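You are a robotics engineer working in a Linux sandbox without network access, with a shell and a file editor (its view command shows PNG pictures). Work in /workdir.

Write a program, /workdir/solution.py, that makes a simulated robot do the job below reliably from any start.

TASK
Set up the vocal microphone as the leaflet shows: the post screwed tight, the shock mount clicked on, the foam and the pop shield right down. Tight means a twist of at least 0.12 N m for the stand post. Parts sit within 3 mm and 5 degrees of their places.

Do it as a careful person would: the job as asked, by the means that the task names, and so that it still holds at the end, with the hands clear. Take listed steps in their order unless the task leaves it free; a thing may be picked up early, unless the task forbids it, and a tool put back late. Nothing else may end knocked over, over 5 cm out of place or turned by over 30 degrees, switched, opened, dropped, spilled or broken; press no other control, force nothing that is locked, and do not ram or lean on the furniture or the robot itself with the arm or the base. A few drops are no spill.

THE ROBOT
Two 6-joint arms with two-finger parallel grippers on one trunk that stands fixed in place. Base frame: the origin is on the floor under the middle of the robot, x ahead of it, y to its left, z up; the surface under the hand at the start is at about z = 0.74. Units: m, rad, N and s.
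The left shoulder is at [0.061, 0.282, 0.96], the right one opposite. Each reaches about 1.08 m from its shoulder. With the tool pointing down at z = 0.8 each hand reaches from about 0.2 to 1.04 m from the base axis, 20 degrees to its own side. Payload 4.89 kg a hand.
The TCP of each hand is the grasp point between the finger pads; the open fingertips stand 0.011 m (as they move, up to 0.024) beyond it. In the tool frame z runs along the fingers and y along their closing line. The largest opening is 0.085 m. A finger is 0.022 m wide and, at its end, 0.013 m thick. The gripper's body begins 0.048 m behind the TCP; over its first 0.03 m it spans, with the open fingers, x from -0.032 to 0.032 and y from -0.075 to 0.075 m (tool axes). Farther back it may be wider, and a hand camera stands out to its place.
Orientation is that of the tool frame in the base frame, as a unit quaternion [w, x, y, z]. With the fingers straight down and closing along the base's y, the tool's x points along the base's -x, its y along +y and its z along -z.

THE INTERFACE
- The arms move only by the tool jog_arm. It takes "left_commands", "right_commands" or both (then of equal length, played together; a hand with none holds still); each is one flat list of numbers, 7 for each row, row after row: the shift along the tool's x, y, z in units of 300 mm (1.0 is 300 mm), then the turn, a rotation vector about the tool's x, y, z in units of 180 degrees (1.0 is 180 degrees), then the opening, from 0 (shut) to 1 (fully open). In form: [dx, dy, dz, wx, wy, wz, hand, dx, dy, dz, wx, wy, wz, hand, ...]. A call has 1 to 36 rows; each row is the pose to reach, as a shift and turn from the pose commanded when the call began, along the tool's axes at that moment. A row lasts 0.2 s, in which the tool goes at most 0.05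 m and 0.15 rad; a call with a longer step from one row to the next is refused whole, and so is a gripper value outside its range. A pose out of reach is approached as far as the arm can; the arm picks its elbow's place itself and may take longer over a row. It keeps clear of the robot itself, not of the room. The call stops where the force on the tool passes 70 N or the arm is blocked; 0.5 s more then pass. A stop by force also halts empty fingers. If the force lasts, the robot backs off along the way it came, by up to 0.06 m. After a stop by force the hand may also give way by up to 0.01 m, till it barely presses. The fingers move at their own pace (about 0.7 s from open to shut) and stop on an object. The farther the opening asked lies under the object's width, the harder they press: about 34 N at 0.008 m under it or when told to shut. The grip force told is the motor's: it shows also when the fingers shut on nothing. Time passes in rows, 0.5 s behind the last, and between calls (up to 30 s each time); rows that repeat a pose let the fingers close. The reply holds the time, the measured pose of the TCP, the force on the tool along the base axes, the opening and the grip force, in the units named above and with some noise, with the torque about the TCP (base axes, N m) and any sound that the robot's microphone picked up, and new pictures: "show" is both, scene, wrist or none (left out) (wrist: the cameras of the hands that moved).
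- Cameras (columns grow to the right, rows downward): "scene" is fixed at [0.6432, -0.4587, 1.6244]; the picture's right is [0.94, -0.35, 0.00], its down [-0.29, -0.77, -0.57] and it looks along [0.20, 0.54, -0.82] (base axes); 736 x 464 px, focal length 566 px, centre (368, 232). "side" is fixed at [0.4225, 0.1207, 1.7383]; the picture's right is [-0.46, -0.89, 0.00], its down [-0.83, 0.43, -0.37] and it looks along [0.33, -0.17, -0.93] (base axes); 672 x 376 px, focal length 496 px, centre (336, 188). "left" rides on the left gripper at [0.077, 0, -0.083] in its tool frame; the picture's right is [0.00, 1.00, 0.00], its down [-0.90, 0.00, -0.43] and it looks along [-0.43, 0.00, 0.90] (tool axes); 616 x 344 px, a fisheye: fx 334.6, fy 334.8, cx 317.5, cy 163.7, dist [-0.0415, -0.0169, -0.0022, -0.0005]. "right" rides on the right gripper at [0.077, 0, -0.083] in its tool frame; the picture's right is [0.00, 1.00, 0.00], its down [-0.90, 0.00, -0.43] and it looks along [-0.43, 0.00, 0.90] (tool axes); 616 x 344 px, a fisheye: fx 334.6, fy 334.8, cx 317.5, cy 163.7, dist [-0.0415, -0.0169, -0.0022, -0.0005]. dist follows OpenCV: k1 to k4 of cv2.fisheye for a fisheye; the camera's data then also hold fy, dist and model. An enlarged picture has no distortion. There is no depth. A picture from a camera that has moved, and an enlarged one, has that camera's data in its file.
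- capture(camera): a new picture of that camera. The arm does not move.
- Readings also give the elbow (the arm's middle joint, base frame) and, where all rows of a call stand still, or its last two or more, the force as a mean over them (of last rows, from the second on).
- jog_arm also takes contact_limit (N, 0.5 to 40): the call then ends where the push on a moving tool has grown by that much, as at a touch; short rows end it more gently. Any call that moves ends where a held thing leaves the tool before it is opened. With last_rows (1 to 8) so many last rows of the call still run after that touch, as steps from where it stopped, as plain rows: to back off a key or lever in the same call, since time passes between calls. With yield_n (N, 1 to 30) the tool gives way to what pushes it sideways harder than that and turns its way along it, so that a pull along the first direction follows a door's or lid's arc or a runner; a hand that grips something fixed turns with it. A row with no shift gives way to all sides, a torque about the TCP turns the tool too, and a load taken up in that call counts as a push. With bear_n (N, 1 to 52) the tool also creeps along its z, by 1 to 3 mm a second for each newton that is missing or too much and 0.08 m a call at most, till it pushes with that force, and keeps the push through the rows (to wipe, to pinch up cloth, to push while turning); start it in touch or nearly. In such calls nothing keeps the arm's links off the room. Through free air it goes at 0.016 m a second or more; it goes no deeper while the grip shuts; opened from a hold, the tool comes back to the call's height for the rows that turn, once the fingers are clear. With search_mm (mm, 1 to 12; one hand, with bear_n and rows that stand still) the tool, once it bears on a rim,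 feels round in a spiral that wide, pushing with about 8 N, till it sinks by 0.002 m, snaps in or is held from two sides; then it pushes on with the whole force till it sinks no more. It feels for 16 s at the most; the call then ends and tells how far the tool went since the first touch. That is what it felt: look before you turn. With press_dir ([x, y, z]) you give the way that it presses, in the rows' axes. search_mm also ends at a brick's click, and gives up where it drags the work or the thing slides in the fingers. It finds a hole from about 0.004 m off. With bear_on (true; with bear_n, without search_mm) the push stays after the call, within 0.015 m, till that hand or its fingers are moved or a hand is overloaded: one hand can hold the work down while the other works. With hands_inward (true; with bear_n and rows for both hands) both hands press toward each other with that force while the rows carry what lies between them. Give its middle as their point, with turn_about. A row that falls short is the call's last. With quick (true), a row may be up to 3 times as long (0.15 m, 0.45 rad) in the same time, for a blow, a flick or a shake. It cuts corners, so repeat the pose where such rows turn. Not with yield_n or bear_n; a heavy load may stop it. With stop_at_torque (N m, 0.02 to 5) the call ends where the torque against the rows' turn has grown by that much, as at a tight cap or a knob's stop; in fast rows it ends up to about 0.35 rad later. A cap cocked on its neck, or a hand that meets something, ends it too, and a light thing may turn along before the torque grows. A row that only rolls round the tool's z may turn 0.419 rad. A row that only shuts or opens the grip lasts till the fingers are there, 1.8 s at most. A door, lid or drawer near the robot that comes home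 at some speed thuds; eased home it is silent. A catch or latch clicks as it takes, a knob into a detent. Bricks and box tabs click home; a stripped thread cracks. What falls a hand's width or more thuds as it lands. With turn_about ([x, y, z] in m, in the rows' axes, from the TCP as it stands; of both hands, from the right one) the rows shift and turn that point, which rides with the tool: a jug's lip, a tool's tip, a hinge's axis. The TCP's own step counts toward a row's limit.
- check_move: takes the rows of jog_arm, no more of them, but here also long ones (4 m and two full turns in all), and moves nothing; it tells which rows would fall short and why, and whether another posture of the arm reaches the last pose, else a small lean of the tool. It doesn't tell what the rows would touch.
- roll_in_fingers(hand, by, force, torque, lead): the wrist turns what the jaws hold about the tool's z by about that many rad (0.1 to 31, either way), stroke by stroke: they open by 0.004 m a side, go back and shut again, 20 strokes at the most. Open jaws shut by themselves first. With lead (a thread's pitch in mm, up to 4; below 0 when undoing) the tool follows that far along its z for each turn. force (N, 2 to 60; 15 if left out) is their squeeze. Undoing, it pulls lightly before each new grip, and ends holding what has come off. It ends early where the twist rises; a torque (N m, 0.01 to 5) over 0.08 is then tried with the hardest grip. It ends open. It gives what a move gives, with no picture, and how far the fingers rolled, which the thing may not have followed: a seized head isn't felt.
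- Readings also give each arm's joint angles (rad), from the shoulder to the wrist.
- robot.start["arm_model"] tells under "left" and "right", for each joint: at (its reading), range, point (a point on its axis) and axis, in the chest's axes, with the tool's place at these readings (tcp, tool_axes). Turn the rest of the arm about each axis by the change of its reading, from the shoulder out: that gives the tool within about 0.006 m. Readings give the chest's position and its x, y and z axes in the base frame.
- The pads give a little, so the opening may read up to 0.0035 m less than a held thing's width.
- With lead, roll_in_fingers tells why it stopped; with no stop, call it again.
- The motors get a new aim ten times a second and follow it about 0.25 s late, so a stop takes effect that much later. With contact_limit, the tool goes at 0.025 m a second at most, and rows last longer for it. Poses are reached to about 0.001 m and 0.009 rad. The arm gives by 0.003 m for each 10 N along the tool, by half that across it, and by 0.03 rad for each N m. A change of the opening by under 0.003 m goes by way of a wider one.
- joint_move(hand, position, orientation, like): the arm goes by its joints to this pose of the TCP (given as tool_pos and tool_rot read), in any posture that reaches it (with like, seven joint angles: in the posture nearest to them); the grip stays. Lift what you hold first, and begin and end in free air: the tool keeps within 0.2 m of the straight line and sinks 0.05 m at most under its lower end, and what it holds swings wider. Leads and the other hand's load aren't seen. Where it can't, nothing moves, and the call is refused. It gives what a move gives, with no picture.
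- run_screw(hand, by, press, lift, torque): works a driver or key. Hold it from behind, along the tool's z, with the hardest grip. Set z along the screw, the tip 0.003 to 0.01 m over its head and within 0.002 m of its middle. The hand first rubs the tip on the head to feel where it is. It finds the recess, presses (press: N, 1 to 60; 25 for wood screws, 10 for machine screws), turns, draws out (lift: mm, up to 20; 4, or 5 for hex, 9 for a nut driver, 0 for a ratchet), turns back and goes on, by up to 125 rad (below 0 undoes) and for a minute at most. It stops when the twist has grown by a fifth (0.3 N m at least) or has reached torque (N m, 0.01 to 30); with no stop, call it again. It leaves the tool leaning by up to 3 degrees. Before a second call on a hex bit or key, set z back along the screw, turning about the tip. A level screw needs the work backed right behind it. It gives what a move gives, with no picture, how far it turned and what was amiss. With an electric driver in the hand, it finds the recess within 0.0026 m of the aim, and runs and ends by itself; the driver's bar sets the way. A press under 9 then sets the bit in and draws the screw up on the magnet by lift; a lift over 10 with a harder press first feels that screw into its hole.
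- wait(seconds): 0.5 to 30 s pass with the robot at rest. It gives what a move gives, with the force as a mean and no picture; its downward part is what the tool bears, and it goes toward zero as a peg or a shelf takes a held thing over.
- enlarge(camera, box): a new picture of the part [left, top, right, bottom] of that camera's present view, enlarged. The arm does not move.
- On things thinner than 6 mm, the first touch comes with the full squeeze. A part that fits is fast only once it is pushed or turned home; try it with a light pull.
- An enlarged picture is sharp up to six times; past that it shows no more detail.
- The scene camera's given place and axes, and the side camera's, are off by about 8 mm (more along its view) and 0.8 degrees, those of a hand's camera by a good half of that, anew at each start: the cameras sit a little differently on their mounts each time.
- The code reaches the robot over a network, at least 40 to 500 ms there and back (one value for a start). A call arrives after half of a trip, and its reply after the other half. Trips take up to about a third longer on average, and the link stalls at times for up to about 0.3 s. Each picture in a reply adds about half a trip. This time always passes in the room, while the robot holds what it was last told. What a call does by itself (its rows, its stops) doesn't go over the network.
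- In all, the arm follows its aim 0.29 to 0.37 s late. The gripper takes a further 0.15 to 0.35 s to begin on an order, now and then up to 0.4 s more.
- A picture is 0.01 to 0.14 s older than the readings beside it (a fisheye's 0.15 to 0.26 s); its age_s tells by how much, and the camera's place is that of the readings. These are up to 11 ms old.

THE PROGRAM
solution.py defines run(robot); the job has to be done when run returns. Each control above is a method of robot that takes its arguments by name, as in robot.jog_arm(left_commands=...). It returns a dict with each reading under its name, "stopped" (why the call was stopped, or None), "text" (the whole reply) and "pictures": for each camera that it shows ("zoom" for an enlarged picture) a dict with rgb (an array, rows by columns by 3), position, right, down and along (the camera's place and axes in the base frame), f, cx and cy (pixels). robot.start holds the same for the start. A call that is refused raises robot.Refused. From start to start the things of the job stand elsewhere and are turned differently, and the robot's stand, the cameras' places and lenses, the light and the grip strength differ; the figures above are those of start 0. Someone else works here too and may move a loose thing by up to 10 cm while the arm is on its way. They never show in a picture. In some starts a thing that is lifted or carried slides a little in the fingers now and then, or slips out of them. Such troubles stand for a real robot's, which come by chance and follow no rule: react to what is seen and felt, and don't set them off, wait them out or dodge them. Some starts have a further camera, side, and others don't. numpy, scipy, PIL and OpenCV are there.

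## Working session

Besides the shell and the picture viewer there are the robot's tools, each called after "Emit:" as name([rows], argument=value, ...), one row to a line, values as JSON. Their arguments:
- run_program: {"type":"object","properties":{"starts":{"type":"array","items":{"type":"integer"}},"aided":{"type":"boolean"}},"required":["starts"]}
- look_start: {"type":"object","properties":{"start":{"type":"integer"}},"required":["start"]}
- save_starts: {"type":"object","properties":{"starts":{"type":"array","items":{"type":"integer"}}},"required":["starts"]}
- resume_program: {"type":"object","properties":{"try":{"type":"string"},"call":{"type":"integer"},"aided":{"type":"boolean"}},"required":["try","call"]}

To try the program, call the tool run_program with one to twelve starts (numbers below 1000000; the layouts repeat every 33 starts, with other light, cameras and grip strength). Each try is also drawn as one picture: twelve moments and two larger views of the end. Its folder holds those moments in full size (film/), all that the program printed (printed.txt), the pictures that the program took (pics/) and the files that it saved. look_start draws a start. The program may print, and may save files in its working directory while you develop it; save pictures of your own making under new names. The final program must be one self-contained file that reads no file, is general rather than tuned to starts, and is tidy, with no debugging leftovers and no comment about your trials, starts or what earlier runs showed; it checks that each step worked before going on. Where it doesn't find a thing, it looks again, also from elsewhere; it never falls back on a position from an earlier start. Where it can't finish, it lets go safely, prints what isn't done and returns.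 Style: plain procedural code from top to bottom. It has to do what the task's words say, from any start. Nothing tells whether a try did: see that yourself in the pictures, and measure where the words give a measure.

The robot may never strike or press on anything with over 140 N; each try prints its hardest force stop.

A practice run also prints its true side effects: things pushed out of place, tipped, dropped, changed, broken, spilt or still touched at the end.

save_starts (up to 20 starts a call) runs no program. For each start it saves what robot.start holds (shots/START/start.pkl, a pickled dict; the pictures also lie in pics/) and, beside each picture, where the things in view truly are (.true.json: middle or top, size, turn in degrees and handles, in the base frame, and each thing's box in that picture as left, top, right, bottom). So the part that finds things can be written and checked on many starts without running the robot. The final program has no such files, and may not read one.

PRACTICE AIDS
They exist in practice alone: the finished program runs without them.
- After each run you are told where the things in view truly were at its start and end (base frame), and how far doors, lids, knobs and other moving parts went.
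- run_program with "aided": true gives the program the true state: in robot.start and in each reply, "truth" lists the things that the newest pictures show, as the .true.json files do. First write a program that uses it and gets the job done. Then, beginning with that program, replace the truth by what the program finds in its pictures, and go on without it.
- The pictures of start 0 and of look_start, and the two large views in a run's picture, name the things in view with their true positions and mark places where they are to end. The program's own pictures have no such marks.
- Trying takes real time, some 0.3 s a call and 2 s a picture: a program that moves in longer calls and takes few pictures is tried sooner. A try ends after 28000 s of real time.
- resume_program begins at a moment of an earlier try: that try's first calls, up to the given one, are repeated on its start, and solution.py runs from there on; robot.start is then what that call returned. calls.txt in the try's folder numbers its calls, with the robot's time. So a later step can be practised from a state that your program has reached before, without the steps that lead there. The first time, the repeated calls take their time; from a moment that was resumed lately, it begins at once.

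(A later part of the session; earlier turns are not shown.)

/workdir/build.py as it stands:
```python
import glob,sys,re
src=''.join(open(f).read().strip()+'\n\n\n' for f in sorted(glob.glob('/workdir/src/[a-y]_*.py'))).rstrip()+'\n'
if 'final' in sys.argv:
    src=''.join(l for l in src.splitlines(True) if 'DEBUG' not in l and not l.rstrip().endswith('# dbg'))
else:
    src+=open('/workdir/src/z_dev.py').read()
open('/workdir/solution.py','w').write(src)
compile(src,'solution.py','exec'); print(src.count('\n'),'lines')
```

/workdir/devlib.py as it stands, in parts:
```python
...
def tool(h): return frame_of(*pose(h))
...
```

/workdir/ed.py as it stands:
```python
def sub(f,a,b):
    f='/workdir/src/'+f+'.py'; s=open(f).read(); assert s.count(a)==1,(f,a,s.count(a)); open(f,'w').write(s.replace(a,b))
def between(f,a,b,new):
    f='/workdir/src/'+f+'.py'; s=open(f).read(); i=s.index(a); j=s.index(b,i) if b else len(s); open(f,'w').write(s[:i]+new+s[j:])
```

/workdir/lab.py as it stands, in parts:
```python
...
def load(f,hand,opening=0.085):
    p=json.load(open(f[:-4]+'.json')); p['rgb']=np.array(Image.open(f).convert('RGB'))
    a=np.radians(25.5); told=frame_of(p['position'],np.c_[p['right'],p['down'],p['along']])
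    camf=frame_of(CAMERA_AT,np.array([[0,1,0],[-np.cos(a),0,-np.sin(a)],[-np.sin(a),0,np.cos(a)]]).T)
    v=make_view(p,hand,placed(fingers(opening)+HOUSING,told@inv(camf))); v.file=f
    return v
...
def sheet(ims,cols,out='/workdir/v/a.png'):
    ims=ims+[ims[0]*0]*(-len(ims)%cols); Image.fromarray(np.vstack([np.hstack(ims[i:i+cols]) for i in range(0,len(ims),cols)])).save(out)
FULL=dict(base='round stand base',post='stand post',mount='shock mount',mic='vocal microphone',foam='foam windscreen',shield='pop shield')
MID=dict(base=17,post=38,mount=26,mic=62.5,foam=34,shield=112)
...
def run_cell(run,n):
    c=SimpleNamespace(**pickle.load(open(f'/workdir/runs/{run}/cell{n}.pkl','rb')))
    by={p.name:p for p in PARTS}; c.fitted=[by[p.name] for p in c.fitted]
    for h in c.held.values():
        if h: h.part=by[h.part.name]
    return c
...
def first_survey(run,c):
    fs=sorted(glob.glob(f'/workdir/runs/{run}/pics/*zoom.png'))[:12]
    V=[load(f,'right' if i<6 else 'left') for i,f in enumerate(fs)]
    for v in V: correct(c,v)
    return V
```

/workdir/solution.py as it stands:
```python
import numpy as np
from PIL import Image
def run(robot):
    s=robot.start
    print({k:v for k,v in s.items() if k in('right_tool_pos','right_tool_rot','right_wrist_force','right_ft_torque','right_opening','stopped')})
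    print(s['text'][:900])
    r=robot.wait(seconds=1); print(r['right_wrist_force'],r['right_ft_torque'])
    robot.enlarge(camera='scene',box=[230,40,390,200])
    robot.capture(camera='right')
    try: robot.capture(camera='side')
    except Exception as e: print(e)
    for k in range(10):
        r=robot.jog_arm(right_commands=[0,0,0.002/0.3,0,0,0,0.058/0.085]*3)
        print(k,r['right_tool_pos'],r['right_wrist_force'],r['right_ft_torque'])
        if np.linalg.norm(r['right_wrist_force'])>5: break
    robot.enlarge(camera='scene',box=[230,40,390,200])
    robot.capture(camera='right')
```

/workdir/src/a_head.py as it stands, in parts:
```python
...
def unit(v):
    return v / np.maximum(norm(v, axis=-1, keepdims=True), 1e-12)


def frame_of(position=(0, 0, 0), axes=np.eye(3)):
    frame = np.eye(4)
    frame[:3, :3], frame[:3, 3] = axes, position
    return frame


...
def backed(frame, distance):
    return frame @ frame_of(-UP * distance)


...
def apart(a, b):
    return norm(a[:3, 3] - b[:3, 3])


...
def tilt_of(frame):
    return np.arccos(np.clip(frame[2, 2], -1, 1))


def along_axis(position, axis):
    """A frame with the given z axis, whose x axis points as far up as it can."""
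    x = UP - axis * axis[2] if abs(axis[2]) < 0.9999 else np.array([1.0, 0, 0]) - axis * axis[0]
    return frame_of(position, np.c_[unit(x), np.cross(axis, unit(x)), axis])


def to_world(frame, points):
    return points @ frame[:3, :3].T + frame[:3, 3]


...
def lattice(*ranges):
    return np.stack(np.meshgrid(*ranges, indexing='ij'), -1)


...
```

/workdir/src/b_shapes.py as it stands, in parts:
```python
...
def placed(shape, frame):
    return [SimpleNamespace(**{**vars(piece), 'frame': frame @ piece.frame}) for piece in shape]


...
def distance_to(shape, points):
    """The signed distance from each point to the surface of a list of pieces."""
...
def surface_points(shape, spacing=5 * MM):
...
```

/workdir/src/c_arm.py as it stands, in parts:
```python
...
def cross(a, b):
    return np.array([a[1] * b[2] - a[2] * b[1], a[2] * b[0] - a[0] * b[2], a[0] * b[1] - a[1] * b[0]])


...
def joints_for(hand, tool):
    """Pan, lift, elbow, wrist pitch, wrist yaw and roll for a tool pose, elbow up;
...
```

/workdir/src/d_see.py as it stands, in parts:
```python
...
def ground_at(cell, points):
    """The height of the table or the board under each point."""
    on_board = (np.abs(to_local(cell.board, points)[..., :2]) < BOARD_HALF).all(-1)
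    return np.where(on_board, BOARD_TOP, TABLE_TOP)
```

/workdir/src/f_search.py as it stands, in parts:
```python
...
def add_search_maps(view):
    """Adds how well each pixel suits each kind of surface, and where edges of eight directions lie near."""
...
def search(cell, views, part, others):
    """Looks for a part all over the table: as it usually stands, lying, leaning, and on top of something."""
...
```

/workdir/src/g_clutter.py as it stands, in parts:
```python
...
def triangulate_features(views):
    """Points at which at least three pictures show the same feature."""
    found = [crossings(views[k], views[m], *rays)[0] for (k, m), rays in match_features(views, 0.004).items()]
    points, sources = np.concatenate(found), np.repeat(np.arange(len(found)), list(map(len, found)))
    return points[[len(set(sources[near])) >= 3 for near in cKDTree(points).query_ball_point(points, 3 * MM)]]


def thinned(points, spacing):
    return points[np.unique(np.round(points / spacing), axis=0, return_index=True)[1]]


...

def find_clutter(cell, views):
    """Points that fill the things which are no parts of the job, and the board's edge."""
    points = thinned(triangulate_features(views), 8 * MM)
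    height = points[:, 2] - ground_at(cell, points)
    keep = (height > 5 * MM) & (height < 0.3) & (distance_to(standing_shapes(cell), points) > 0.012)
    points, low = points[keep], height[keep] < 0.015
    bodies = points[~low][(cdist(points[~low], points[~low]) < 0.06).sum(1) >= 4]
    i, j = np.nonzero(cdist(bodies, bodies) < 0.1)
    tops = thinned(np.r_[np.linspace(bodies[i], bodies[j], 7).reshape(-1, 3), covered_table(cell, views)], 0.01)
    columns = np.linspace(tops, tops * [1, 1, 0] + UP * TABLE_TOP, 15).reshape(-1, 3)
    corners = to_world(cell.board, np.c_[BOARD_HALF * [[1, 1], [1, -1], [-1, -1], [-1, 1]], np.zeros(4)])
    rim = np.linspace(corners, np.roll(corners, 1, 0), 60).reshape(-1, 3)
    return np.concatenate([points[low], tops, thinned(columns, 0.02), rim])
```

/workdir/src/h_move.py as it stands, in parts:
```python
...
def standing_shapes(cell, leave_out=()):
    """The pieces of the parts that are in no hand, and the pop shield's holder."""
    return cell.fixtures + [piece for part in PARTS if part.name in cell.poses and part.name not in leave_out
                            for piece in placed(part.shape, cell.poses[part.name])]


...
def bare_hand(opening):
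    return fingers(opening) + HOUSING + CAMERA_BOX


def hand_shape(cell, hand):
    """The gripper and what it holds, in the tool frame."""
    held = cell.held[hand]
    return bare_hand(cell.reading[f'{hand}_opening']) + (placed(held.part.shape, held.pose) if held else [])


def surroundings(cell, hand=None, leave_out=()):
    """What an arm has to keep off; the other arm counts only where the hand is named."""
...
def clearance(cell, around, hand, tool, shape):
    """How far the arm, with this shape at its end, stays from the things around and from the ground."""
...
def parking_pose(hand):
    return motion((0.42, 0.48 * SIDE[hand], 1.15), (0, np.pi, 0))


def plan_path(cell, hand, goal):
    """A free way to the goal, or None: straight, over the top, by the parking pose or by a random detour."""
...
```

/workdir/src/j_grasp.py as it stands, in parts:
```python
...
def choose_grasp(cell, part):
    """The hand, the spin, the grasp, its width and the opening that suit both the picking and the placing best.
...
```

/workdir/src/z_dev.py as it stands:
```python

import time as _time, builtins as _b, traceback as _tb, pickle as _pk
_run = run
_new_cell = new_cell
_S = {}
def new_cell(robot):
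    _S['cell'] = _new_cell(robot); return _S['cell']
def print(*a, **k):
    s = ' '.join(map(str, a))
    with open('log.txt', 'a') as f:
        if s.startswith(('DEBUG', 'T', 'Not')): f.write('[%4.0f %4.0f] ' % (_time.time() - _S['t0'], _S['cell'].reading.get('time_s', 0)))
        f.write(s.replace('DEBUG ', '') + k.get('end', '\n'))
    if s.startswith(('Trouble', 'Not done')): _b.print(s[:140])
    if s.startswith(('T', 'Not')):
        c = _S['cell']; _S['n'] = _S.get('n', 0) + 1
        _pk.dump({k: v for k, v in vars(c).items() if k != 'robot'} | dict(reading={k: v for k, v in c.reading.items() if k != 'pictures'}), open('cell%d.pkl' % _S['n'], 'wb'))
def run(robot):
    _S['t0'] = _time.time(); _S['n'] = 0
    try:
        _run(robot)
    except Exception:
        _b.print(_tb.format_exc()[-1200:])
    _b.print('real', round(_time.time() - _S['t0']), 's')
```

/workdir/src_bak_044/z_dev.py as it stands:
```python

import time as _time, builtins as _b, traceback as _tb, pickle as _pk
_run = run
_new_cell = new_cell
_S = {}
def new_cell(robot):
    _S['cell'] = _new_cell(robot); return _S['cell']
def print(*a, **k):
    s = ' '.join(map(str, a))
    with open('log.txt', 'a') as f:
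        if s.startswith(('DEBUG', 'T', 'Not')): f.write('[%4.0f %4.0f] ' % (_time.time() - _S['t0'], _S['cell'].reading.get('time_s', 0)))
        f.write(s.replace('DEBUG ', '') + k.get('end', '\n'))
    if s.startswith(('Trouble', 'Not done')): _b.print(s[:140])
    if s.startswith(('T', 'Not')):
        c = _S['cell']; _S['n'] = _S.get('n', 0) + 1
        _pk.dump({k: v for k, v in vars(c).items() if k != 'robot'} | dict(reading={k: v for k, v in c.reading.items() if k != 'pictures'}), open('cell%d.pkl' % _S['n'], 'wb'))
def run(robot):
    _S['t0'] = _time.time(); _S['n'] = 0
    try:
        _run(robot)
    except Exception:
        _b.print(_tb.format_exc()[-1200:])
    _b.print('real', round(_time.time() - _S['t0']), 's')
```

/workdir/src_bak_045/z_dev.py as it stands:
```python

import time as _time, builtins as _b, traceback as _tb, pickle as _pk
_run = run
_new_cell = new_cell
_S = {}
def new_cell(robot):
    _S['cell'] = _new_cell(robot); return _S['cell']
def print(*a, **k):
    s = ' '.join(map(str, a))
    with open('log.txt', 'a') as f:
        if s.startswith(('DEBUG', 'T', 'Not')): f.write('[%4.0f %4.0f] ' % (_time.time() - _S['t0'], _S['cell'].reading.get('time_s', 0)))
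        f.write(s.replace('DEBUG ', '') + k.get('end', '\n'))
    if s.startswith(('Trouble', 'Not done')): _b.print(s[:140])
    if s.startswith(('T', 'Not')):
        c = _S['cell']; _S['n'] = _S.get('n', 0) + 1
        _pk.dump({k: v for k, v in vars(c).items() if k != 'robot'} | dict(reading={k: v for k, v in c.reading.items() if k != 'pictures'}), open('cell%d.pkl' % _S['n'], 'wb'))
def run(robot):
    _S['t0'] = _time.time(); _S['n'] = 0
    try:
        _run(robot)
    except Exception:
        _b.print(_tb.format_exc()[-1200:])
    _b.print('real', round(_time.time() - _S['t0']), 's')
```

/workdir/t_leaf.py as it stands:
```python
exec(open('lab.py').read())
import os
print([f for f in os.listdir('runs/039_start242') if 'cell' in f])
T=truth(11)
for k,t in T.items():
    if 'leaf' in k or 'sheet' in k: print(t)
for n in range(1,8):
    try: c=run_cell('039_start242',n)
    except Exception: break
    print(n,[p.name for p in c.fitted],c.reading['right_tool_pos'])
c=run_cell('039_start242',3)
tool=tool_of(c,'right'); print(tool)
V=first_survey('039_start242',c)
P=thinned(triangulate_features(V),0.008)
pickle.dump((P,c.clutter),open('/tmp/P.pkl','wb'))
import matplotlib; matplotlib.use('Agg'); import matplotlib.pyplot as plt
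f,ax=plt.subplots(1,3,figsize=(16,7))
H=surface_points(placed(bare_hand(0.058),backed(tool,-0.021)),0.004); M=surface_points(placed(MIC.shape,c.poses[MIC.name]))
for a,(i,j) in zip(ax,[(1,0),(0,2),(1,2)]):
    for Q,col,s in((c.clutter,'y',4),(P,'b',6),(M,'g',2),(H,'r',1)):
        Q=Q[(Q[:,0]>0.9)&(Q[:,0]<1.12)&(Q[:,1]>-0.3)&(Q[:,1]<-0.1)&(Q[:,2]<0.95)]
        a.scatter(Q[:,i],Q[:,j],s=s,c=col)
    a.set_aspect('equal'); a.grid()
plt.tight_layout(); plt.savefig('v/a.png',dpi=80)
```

```bash
cd /workdir && python - <<'E'
s=open('t_leaf.py').read()
s=s[:s.index('import matplotlib')]+'''
H=surface_points(placed(bare_hand(0.058),backed(tool,-0.021)),0.004); M=surface_points(placed(MIC.shape,c.poses[MIC.name]))
lo=np.array([0.9,-0.3,0.73]); ims=[]
for (i,j) in [(1,0),(0,2),(1,2)]:
    im=np.full((440,440,3),255,np.uint8)
    for g in range(0,440,40): cv2.line(im,(g,0),(g,440),(230,230,230)); cv2.line(im,(0,439-g),(440,439-g),(230,230,230))
    for Q,col,s in((c.clutter,(220,200,0),2),(M,(0,160,0),1),(H,(255,0,0),1),(P,(0,0,255),3)):
        Q=Q[((Q>lo)&(Q<lo+0.22)).all(1)]
        for q in (Q-lo)*2000: cv2.circle(im,(int(q[i]),439-int(q[j])),s,col,-1)
    ims.append(im)
sheet(ims,3)
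'''
open('t_leaf.py','w').write(s)
E
python t_leaf.py >/dev/null
```

```text
(no output)
```

View /workdir/v/a.png

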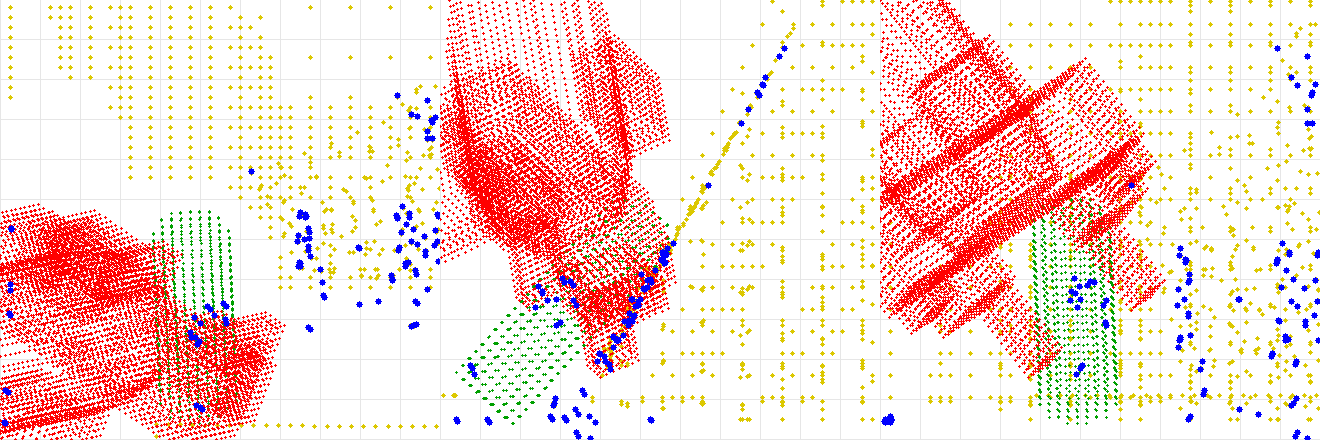

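```bash
cd /workdir && python - <<'E'
import glob,re,collections
D=collections.defaultdict(list)
for f in sorted(glob.glob('runs/*/log.txt')):
    run=f.split('/')[1]; s=int(run.split('start')[1])
    L=[l for l in open(f) if ' found ' in l][:6]
    out=[]
    for l in L:
        m=re.search(r'found (.*?) \(array\(\[(.*?)\]\), (\d+)\)',l)
        if m and int(m[3])>5: out.append((m[1],int(m[3]),m[2].replace(' ','')))
    D[s%33].append((run,out))
for k in sorted(D): print(k,D[k][-1])
E
```

```text
0 ('043_start264', [('foam', 92, '0.8626,0.2672,0.7698'), ('microphone', 87, '0.8806,-0.1464,0.7589')])
1 ('044_start265', [])
2 ('043_start266', [('foam', 13, '0.843,-0.0934,0.746')])
3 ('044_start267', [])
4 ('039_start103', [('microphone', 90, '0.9193,-0.0647,0.7588')])
5 ('040_start38', [])
6 ('043_start270', [])
7 ('040_start40', [])
8 ('043_start272', [])
9 ('039_start240', [])
10 ('040_start43', [])
11 ('039_start242', [('microphone', 42, '0.9217,-0.2014,0.7514')])
12 ('040_start45', [])
13 ('042_start244', [('microphone', 90, '0.8902,-0.157,0.7623')])
14 ('042_start245', [])
15 ('042_start246', [])
16 ('042_start247', [('microphone', 90, '0.9529,-0.101,0.7617')])
17 ('042_start248', [])
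18 ('042_start249', [])
19 ('031_start217', [])
20 ('038_start218', [])
21 ('043_start252', [('shock mount', 61, '0.7779,-0.0993,0.751')])
22 ('043_start253', [('microphone', 46, '0.9211,-0.1177,0.7522')])
23 ('031_start221', [])
24 ('044_start255', [])
25 ('044_start256', [('shock mount', 62, '0.7098,-0.184,0.7513')])
26 ('044_start257', [])
27 ('039_start225', [])
28 ('038_start226', [])
29 ('038_start227', [('foam', 15, '0.9183,-0.0917,0.747')])
30 ('038_start228', [])
31 ('044_start262', [('microphone', 87, '0.9006,-0.1396,0.7587'), ('shock mount', 60, '0.7407,-0.1242,0.7504')])
32 ('038_start230', [])
```

```bash
cd /workdir && python - <<'E'
from ed import *
sub('g_clutter','''def find_clutter(cell, views):''','''def hidden_sheet(cell, points, top):
    """Points that continue a sheet behind a part whose top leans on it, and which hides it there."""
    near = points[(norm(points - top, axis=1) < 0.17) & (points[:, 0] > cell.board[0, 3] + BOARD_HALF[0])]
    if len(near) >= 12:
        a, b, c = near[cell.rng.integers(len(near), size=(3, 400))]
        normals = unit(np.cross(b - a, c - a))
        on_plane = np.abs(((near[:, None] - a) * normals).sum(2)) < 3 * MM
        behind_top = (np.abs(((top - a) * normals).sum(1)) < 0.02) & (np.abs(normals[:, 0]) > 0.7)
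        flat = near[on_plane[:, np.argmax(on_plane.sum(0) * behind_top)]]
        if len(flat) >= 12 and behind_top.any():
            axes = np.linalg.svd(flat - flat.mean(0))[2]
            patch = lattice(*[np.linspace(-0.12, 0.12, 31)] * 2).reshape(-1, 2) + axes[:2] @ (top - flat.mean(0))
            patch = flat.mean(0) + patch @ axes[:2]
            return patch[(patch[:, 2] > TABLE_TOP) & (np.abs(patch[:, 1] - top[1]) < 0.06)]
    return np.zeros((0, 3))


def find_clutter(cell, views):''')
sub('g_clutter','''    return np.concatenate([points[low], tops, thinned(columns, 0.02), rim])''','''    sheets = [hidden_sheet(cell, bodies, to_world(cell.poses[part.name], 2 * part.shape[0].middle)) for part in PARTS
              if part.name in cell.poses and 20 * DEGREE < tilt_of(cell.poses[part.name]) < 70 * DEGREE]
    return np.concatenate([points[low], tops, thinned(columns, 0.02), rim, *sheets])''')
E
cat > t_leaf2.py <<'E'
exec(open('lab.py').read())
ims=[]
for run,n in (('039_start242',2),('043_start253',2)):
    c=run_cell(run,n); print(run,[p.name for p in c.fitted], tilt_of(c.poses[MIC.name])/DEGREE)
    V=first_survey(run,c)
    for v in V: add_search_maps(v)
    old=c.clutter
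    P=thinned(triangulate_features(V),0.008)
    h=P[:,2]-ground_at(c,P); B=P[(h>0.015)&(h<0.3)&(distance_to(standing_shapes(c),P)>0.012)]
    top=to_world(c.poses[MIC.name],2*MIC.shape[0].middle)
    S=hidden_sheet(c,B,top); print(len(S), 'gap to mic',distance_to(placed(MIC.shape,c.poses[MIC.name]),S).min())
    pose=c.poses[MIC.name]; c.poses[MIC.name]=pose=along_axis(pose[:3,3],pose[:3,2]); c.doubt=0
    for cl in (old,np.r_[old,S]):
        c.clutter=cl
        t=time.time(); hand,spin,grasp,width,opening=choose_grasp(c,MIC); tool=pose@spin@grasp
        Hs=placed(bare_hand(opening),tool)
        print(round(time.time()-t),'s; gap to sheet',distance_to(Hs,S).min().round(4),'z',tool[:3,2],'y',tool[:3,1],joints_for(hand,tool))
    H=surface_points(Hs,0.004); M=surface_points(placed(MIC.shape,pose))
    lo=np.array([0.9,top[1]-0.11,0.73])
    for (i,j) in [(1,0),(0,2),(1,2)]:
        im=np.full((440,440,3),255,np.uint8)
        for Q,col,s in((old,(220,200,0),2),(S,(0,200,200),2),(M,(0,160,0),1),(H,(255,0,0),1),(P,(0,0,255),3)):
            Q=Q[((Q>lo)&(Q<lo+0.22)).all(1)]
            for q in (Q-lo)*2000: cv2.circle(im,(int(q[i]),439-int(q[j])),s,col,-1)
        ims.append(im)
sheet(ims,3)
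E
python t_leaf2.py
```

```text
039_start242 ['post', 'shock mount'] 42.31802142961015
443 gap to mic 0.001394557084626111
DEBUG grasp microphone right cost 2.21 pitch 60 [ 0.  0. 66.] 58
5 s; gap to sheet -0.005 z [ 0.129  0.61  -0.782] y [-0.508  0.718  0.476] [-0.072  1.215  0.693  2.016  0.905 -0.528]
DEBUG grasp microphone right cost 3.75 pitch 60 [-11.   0.  73.] 58
10 s; gap to sheet 0.0175 z [ 0.304 -0.006 -0.953] y [ 0.021  1.    -0.   ] [0.103 1.12  0.794 2.221 1.608 0.118]
043_start253 ['post', 'shock mount'] 45.62495776416838
430 gap to mic 0.0025814370954691766
DEBUG grasp microphone right cost 2.42 pitch 60 [ 0.  0. 66.] 58
6 s; gap to sheet -0.0003 z [ 0.198  0.42  -0.886] y [-0.286  0.889  0.357] [ 0.074  1.231  0.635  2.119  1.155 -0.123]
DEBUG grasp microphone right cost 4.25 pitch 60 [-11.   0.  73.] 58
13 s; gap to sheet 0.0147 z [ 0.243  0.207 -0.948] y [-0.11   0.977  0.185] [0.131 1.201 0.631 2.108 1.397 0.068]
```

View /workdir/v/a.png

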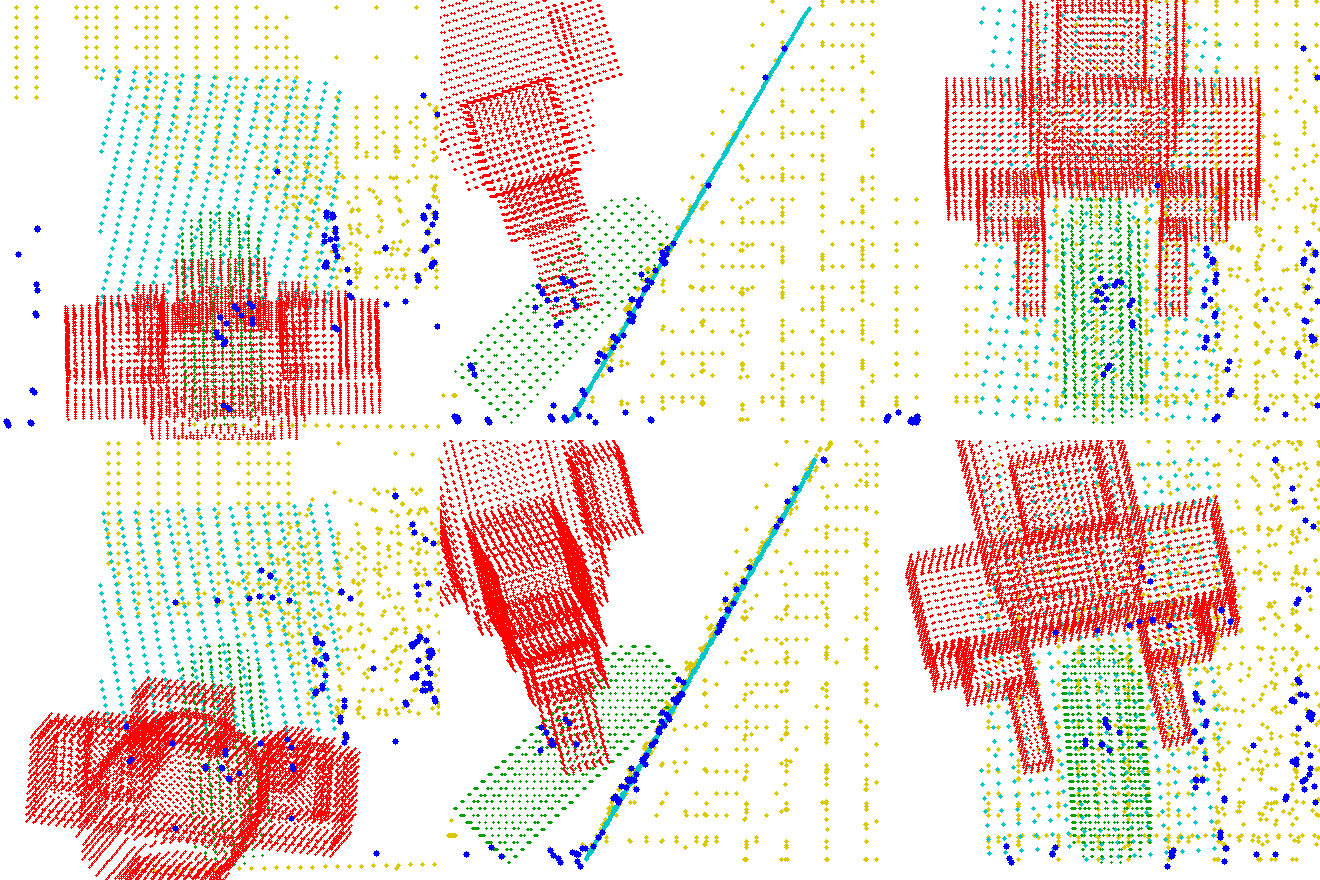

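```bash
cd /workdir && cat > t_park2.py <<'E'
exec(open('lab.py').read())
import os
n=max(int(f[4:-4]) for f in os.listdir('runs/038_start228') if f.startswith('cell'))
c=run_cell('038_start228',n); print([p.name for p in c.fitted],c.poses['pop shield'][:3,3])
a=np.radians(25.5)
camf=frame_of(CAMERA_AT,np.array([[0,1,0],[-np.cos(a),0,-np.sin(a)],[-np.sin(a),0,np.cos(a)]]).T)
p=json.load(open('runs/045_start538557/pics/324_zoom.json'))
t=frame_of(p['position'],Rotation.from_matrix(np.c_[p['right'],p['down'],p['along']]).as_matrix())@inv(camf)
def put(h,T,o):
    q=Rotation.from_matrix(T[:3,:3]).as_quat(); c.reading[h+'_tool_rot']=[q[3],*q[:3]]; c.reading[h+'_tool_pos']=T[:3,3]-c.offset[h]; c.reading[h+'_opening']=o
put('right',parking_pose('right'),0.085)
for b in (0,0.04,0.05,0.055,0.07):
    put('left',backed(t,b),0.019)
    t0=time.time(); path=plan_path(c,'left',parking_pose('left'))
    print(b,joints_for('left',backed(t,b)),None if path is None else (len(path),round(apart(path[0],backed(t,b)),3),round(min(clearance(c,surroundings(c,'left'),'left',x,hand_shape(c,'left')).min() for x in path),3)),round(time.time()-t0,1))
E
python t_park2.py; python build.py; wc -l solution.py; python -c "
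for s in (1001,1012,1020,1023,1021,1003): print(s,s%33)"
```

```text
['post', 'shock mount', 'microphone', 'foam', 'pop shield'] [0.701 0.164 0.768]
0 [-0.569  0.94   0.686  0.97   0.686  0.805] (23, np.float64(0.03), np.float64(0.05)) 0.9
0.04 [-0.606  1.046  0.426  0.781  0.709  0.759] (21, np.float64(0.041), np.float64(0.05)) 0.8
0.05 [-0.615  1.088  0.33   0.719  0.715  0.749] (22, np.float64(0.039), np.float64(0.05)) 0.7
0.055 [-0.619  1.115  0.269  0.681  0.718  0.744] (22, np.float64(0.039), np.float64(0.05)) 0.6
0.07 [-0.633  1.238  0.     0.523  0.727  0.728] (22, np.float64(0.04), np.float64(0.05)) 0.5
1818 lines
1818 solution.py
1001 11
1012 22
1020 30
1023 0
1021 31
1003 13
```

Emit:
run_program(starts=[1001,1012,1020,1009,1013,1010])

```text
start 1001: the program ran to its end; ended at 855 s after 313 calls; force stops 0; side effects: none; picture: runs/047_start1001/film.png
truly, at the start (base frame, m): round stand base middle [0.817, -0.013, 0.769], turned -2.0 degrees; vocal microphone middle [0.965, -0.202, 0.797], turned -164.0 degrees; foam windscreen middle [0.778, 0.197, 0.774], turned 15.0 degrees; pop shield middle [0.79, 0.104, 0.864], turned -89.0 degrees; stand post middle [0.69, -0.244, 0.778], turned 30.0 degrees; shock mount middle [0.758, -0.25, 0.766], turned 139.0 degrees; synthesiser tuning knob middle [0.725, -0.387, 0.803], turned to -0.0 degrees (shut -135.0, open 135.0); synthesiser speed knob middle [0.725, -0.459, 0.803], turned to -0.0 degrees (shut -135.0, open 135.0); synthesiser brightness knob middle [0.725, -0.531, 0.803], turned to -0.0 degrees (shut -135.0, open 135.0); desk synthesiser middle [0.673, -0.495, 0.769], turned -90.0 degrees; synthesiser loudness knob middle [0.725, -0.603, 0.803], turned to -0.0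 degrees (shut -135.0, open 135.0); purple patch plug middle [0.826, -0.373, 0.746], turned -90.0 degrees; purple patch plug middle [0.826, -0.407, 0.746], turned -90.0 degrees; blue patch plug middle [0.826, -0.337, 0.746], turned -90.0 degrees; yellow patch plug middle [0.826, -0.443, 0.746], turned -90.0 degrees; blue patch plug middle [0.826, -0.303, 0.746], turned -90.0 degrees
truly, at the end (base frame, m): round stand base middle [0.816, -0.014, 0.769], turned -2.0 degrees; vocal microphone middle [0.816, -0.014, 0.92], turned -156.0 degrees; foam windscreen middle [0.817, -0.014, 0.962], turned -2.0 degrees; pop shield middle [0.757, -0.012, 0.88], turned 178.0 degrees; stand post middle [0.816, -0.014, 0.811], turned 35.0 degrees; shock mount middle [0.816, -0.014, 0.859], turned -87.0 degrees
truly, parts that move: synthesiser tuning knob turns from -135 (shut) to 135 (open) degrees: -0 at the start, -0 to -0 on the way, -0 at the end; synthesiser speed knob turns from -135 (shut) to 135 (open) degrees: -0 at the start, -0 to -0 on the way, -0 at the end; synthesiser brightness knob turns from -135 (shut) to 135 (open) degrees: -0 at the start, -0 to -0 on the way, -0 at the end; synthesiser loudness knob turns from -135 (shut) to 135 (open) degrees: -0 at the start, -0 to -0 on the way, -0 at the end
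Trouble: the foam is no longer where it was
real 1081 s

start 1012: the program ran to its end; ended at 753 s after 298 calls; force stops 0; side effects: none; picture: runs/047_start1012/film.png
truly, at the start (base frame, m): round stand base middle [0.667, 0.084, 0.769], turned 176.0 degrees; vocal microphone middle [0.967, -0.122, 0.795], turned 17.0 degrees; foam windscreen middle [0.839, -0.084, 0.786], turned -71.0 degrees; pop shield middle [0.797, 0.16, 0.864], turned -91.0 degrees; stand post middle [0.62, -0.222, 0.778], turned -60.0 degrees; shock mount middle [0.688, -0.127, 0.778], turned -55.0 degrees; synthesiser tuning knob middle [0.725, -0.337, 0.803], turned to -0.0 degrees (shut -135.0, open 135.0); synthesiser speed knob middle [0.725, -0.409, 0.803], turned to -0.0 degrees (shut -135.0, open 135.0); desk synthesiser middle [0.673, -0.445, 0.769], turned -90.0 degrees; blue patch plug middle [0.826, -0.253, 0.746], turned -90.0 degrees; synthesiser brightness knob middle [0.725, -0.481, 0.803], turned to -0.0 degrees (shut -135.0, open 135.0); blue patch plug middle [0.826, -0.287, 0.746], turned -90.0 degrees; microphone work board middle [0.733, 0.014, 0.757], turned -91.0 degrees; purple patch plug middle [0.826, -0.323, 0.746], turned -90.0 degrees; purple patch plug middle [0.826, -0.357, 0.746], turned -90.0 degrees; yellow patch plug middle [0.826, -0.393, 0.746], turned -90.0 degrees
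truly, at the end (base frame, m): round stand base middle [0.666, 0.085, 0.769], turned 176.0 degrees; vocal microphone middle [0.666, 0.084, 0.92], turned 25.0 degrees; foam windscreen middle [0.665, 0.085, 0.962], turned -47.0 degrees; pop shield middle [0.724, 0.08, 0.88], turned 176.0 degrees; stand post middle [0.666, 0.085, 0.811], turned 34.0 degrees; shock mount middle [0.666, 0.085, 0.859], turned -104.0 degrees
truly, parts that move: synthesiser tuning knob turns from -135 (shut) to 135 (open) degrees: -0 at the start, -0 to -0 on the way, -0 at the end; synthesiser speed knob turns from -135 (shut) to 135 (open) degrees: -0 at the start, -0 to -0 on the way, -0 at the end; synthesiser brightness knob turns from -135 (shut) to 135 (open) degrees: -0 at the start, -0 to -0 on the way, -0 at the end
Trouble: the foam is no longer where it was
real 983 s

start 1020: the program ran to its end; ended at 541 s after 224 calls; force stops 0; side effects: none; picture: runs/047_start1020/film.png
truly, at the start (base frame, m): round stand base middle [0.647, 0.173, 0.769], turned 173.0 degrees; vocal microphone middle [0.908, -0.03, 0.814], turned -80.0 degrees; foam windscreen middle [0.765, -0.121, 0.774], turned 85.0 degrees; pop shield middle [0.804, 0.274, 0.864], turned -88.0 degrees; stand post middle [0.673, 0.0, 0.79], turned 102.0 degrees; shock mount middle [0.768, -0.002, 0.778], turned 23.0 degrees; synthesiser tuning knob middle [0.725, -0.237, 0.803], turned to -0.0 degrees (shut -135.0, open 135.0); synthesiser speed knob middle [0.725, -0.309, 0.803], turned to -0.0 degrees (shut -135.0, open 135.0); desk synthesiser middle [0.673, -0.345, 0.769], turned -90.0 degrees; synthesiser brightness knob middle [0.725, -0.381, 0.803], turned to -0.0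 degrees (shut -135.0, open 135.0); synthesiser loudness knob middle [0.725, -0.453, 0.803], turned to -0.0 degrees (shut -135.0, open 135.0); microphone work board middle [0.749, 0.125, 0.757], turned -88.0 degrees; purple patch plug middle [0.826, -0.223, 0.746], turned -90.0 degrees; blue patch plug middle [0.826, -0.187, 0.746], turned -90.0 degrees; purple patch plug middle [0.826, -0.257, 0.746], turned -90.0 degrees; blue patch plug middle [0.826, -0.153, 0.746], turned -90.0 degrees
truly, at the end (base frame, m): round stand base middle [0.646, 0.174, 0.769], turned 172.0 degrees; vocal microphone middle [0.646, 0.173, 0.92], turned -57.0 degrees; foam windscreen middle [0.645, 0.173, 0.962], turned -147.0 degrees; pop shield middle [0.703, 0.167, 0.88], turned 172.0 degrees; stand post middle [0.646, 0.174, 0.811], turned 87.0 degrees; shock mount middle [0.646, 0.174, 0.859], turned 106.0 degrees
truly, parts that move: synthesiser tuning knob turns from -135 (shut) to 135 (open) degrees: -0 at the start, -0 to -0 on the way, -0 at the end; synthesiser speed knob turns from -135 (shut) to 135 (open) degrees: -0 at the start, -0 to -0 on the way, -0 at the end; synthesiser brightness knob turns from -135 (shut) to 135 (open) degrees: -0 at the start, -0 to -0 on the way, -0 at the end; synthesiser loudness knob turns from -135 (shut) to 135 (open) degrees: -0 at the start, -0 to -0 on the way, -0 at the end
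real 719 s

start 1009: the program ran to its end; ended at 563 s after 210 calls; force stops 0; side effects: none; picture: runs/047_start1009/film.png
truly, at the start (base frame, m): round stand base middle [0.625, 0.092, 0.769], turned -162.0 degrees; vocal microphone middle [0.815, -0.08, 0.814], turned -169.0 degrees; foam windscreen middle [0.788, 0.231, 0.774], turned -11.0 degrees; pop shield middle [0.8, 0.151, 0.864], turned -90.0 degrees; stand post middle [0.567, -0.062, 0.79], turned 35.0 degrees; shock mount middle [0.725, -0.168, 0.778], turned -83.0 degrees; red t-shirt middle [0.687, 0.671, 0.774]; synthesiser tuning knob middle [0.725, -0.337, 0.803], turned to -0.0 degrees (shut -135.0, open 135.0); microphone work board middle [0.74, 0.005, 0.757], turned -90.0 degrees; synthesiser speed knob middle [0.725, -0.409, 0.803], turned to -0.0 degrees (shut -135.0, open 135.0); blue patch plug middle [0.826, -0.253, 0.746], turned -90.0 degrees; shirt basket middle [0.79, 0.695, 0.77], turned -90.0 degrees; blue patch plug middle [0.826, -0.287, 0.746], turned -90.0 degrees
truly, at the end (base frame, m): round stand base middle [0.627, 0.092, 0.769], turned -162.0 degrees; vocal microphone middle [0.626, 0.091, 0.92], turned -152.0 degrees; foam windscreen middle [0.625, 0.09, 0.962], turned 66.0 degrees; pop shield middle [0.679, 0.108, 0.88], turned -163.0 degrees; stand post middle [0.627, 0.092, 0.811], turned -119.0 degrees; shock mount middle [0.627, 0.092, 0.859], turned -50.0 degrees
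truly, parts that move: synthesiser tuning knob turns from -135 (shut) to 135 (open) degrees: -0 at the start, -0 to -0 on the way, -0 at the end; synthesiser speed knob turns from -135 (shut) to 135 (open) degrees: -0 at the start, -0 to -0 on the way, -0 at the end; synthesiser brightness knob turns from -135 (shut) to 135 (open) degrees: -0 at the start, -0 to -0 on the way, -0 at the end
real 741 s

start 1013: the program ran to its end; ended at 742 s after 289 calls; force stops 0; side effects: none; picture: runs/047_start1013/film.png
truly, at the start (base frame, m): round stand base middle [0.638, 0.094, 0.769], turned 77.0 degrees; vocal microphone middle [0.91, -0.021, 0.814], turned 88.0 degrees; foam windscreen middle [0.817, 0.302, 0.774], turned -74.0 degrees; pop shield middle [0.798, 0.233, 0.864], turned -90.0 degrees; stand post middle [0.659, -0.069, 0.79], turned -79.0 degrees; shock mount middle [0.777, -0.026, 0.778], turned -109.0 degrees; synthesiser tuning knob middle [0.725, -0.237, 0.803], turned to -0.0 degrees (shut -135.0, open 135.0); synthesiser speed knob middle [0.725, -0.309, 0.803], turned to -0.0 degrees (shut -135.0, open 135.0); desk synthesiser middle [0.673, -0.345, 0.769], turned -90.0 degrees; synthesiser brightness knob middle [0.725, -0.381, 0.803], turned to -0.0 degrees (shut -135.0, open 135.0); microphone work board middle [0.739, 0.086, 0.757], turned -90.0 degrees
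truly, at the end (base frame, m): round stand base middle [0.637, 0.094, 0.769], turned 77.0 degrees; vocal microphone middle [0.638, 0.095, 0.92], turned 105.0 degrees; foam windscreen middle [0.638, 0.096, 0.962], turned 3.0 degrees; pop shield middle [0.624, 0.037, 0.88], turned -104.0 degrees; stand post middle [0.637, 0.094, 0.811], turned -14.0 degrees; shock mount middle [0.637, 0.094, 0.859], turned -122.0 degrees
truly, parts that move: synthesiser tuning knob turns from -135 (shut) to 135 (open) degrees: -0 at the start, -0 to -0 on the way, -0 at the end; synthesiser speed knob turns from -135 (shut) to 135 (open) degrees: -0 at the start, -0 to -0 on the way, -0 at the end; synthesiser brightness knob turns from -135 (shut) to 135 (open) degrees: -0 at the start, -0 to -0 on the way, -0 at the end; synthesiser loudness knob turns from -135 (shut) to 135 (open) degrees: -0 at the start, -0 to -0 on the way, -0 at the end
real 971 s

start 1010: the program ran to its end; ended at 546 s after 215 calls; force stops 0; side effects: none; picture: runs/047_start1010/film.png
truly, at the start (base frame, m): round stand base middle [0.649, 0.099, 0.769], turned -16.0 degrees; vocal microphone middle [0.889, 0.028, 0.814], turned 71.0 degrees; foam windscreen middle [0.796, 0.307, 0.774], turned 35.0 degrees; pop shield middle [0.819, 0.244, 0.864], turned -91.0 degrees; stand post middle [0.567, -0.063, 0.778], turned -21.0 degrees; shock mount middle [0.729, -0.055, 0.778], turned 60.0 degrees; synthesiser tuning knob middle [0.725, -0.237, 0.803], turned to -0.0 degrees (shut -135.0, open 135.0); synthesiser speed knob middle [0.725, -0.309, 0.803], turned to -0.0 degrees (shut -135.0, open 135.0); desk synthesiser middle [0.673, -0.345, 0.769], turned -90.0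 degrees; blue patch plug middle [0.826, -0.153, 0.746], turned -90.0 degrees; microphone work board middle [0.757, 0.098, 0.757], turned -91.0 degrees; blue patch plug middle [0.826, -0.187, 0.746], turned -90.0 degrees; synthesiser brightness knob middle [0.725, -0.381, 0.803], turned to -0.0 degrees (shut -135.0, open 135.0); purple patch plug middle [0.826, -0.223, 0.746], turned -90.0 degrees; purple patch plug middle [0.826, -0.257, 0.746], turned -90.0 degrees; yellow patch plug middle [0.826, -0.293, 0.746], turned -90.0 degrees
truly, at the end (base frame, m): round stand base middle [0.65, 0.1, 0.769], turned -16.0 degrees; vocal microphone middle [0.651, 0.1, 0.92], turned 85.0 degrees; foam windscreen middle [0.652, 0.1, 0.962], turned 109.0 degrees; pop shield middle [0.597, 0.115, 0.88], turned 164.0 degrees; stand post middle [0.65, 0.1, 0.811], turned -28.0 degrees; shock mount middle [0.65, 0.1, 0.859], turned 75.0 degrees
truly, parts that move: synthesiser tuning knob turns from -135 (shut) to 135 (open) degrees: -0 at the start, -0 to -0 on the way, -0 at the end; synthesiser speed knob turns from -135 (shut) to 135 (open) degrees: -0 at the start, -0 to -0 on the way, -0 at the end; synthesiser brightness knob turns from -135 (shut) to 135 (open) degrees: -0 at the start, -0 to -0 on the way, -0 at the end; synthesiser loudness knob turns from -135 (shut) to 135 (open) degrees: -0 at the start, -0 to -0 on the way, -0 at the end
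real 751 s
```

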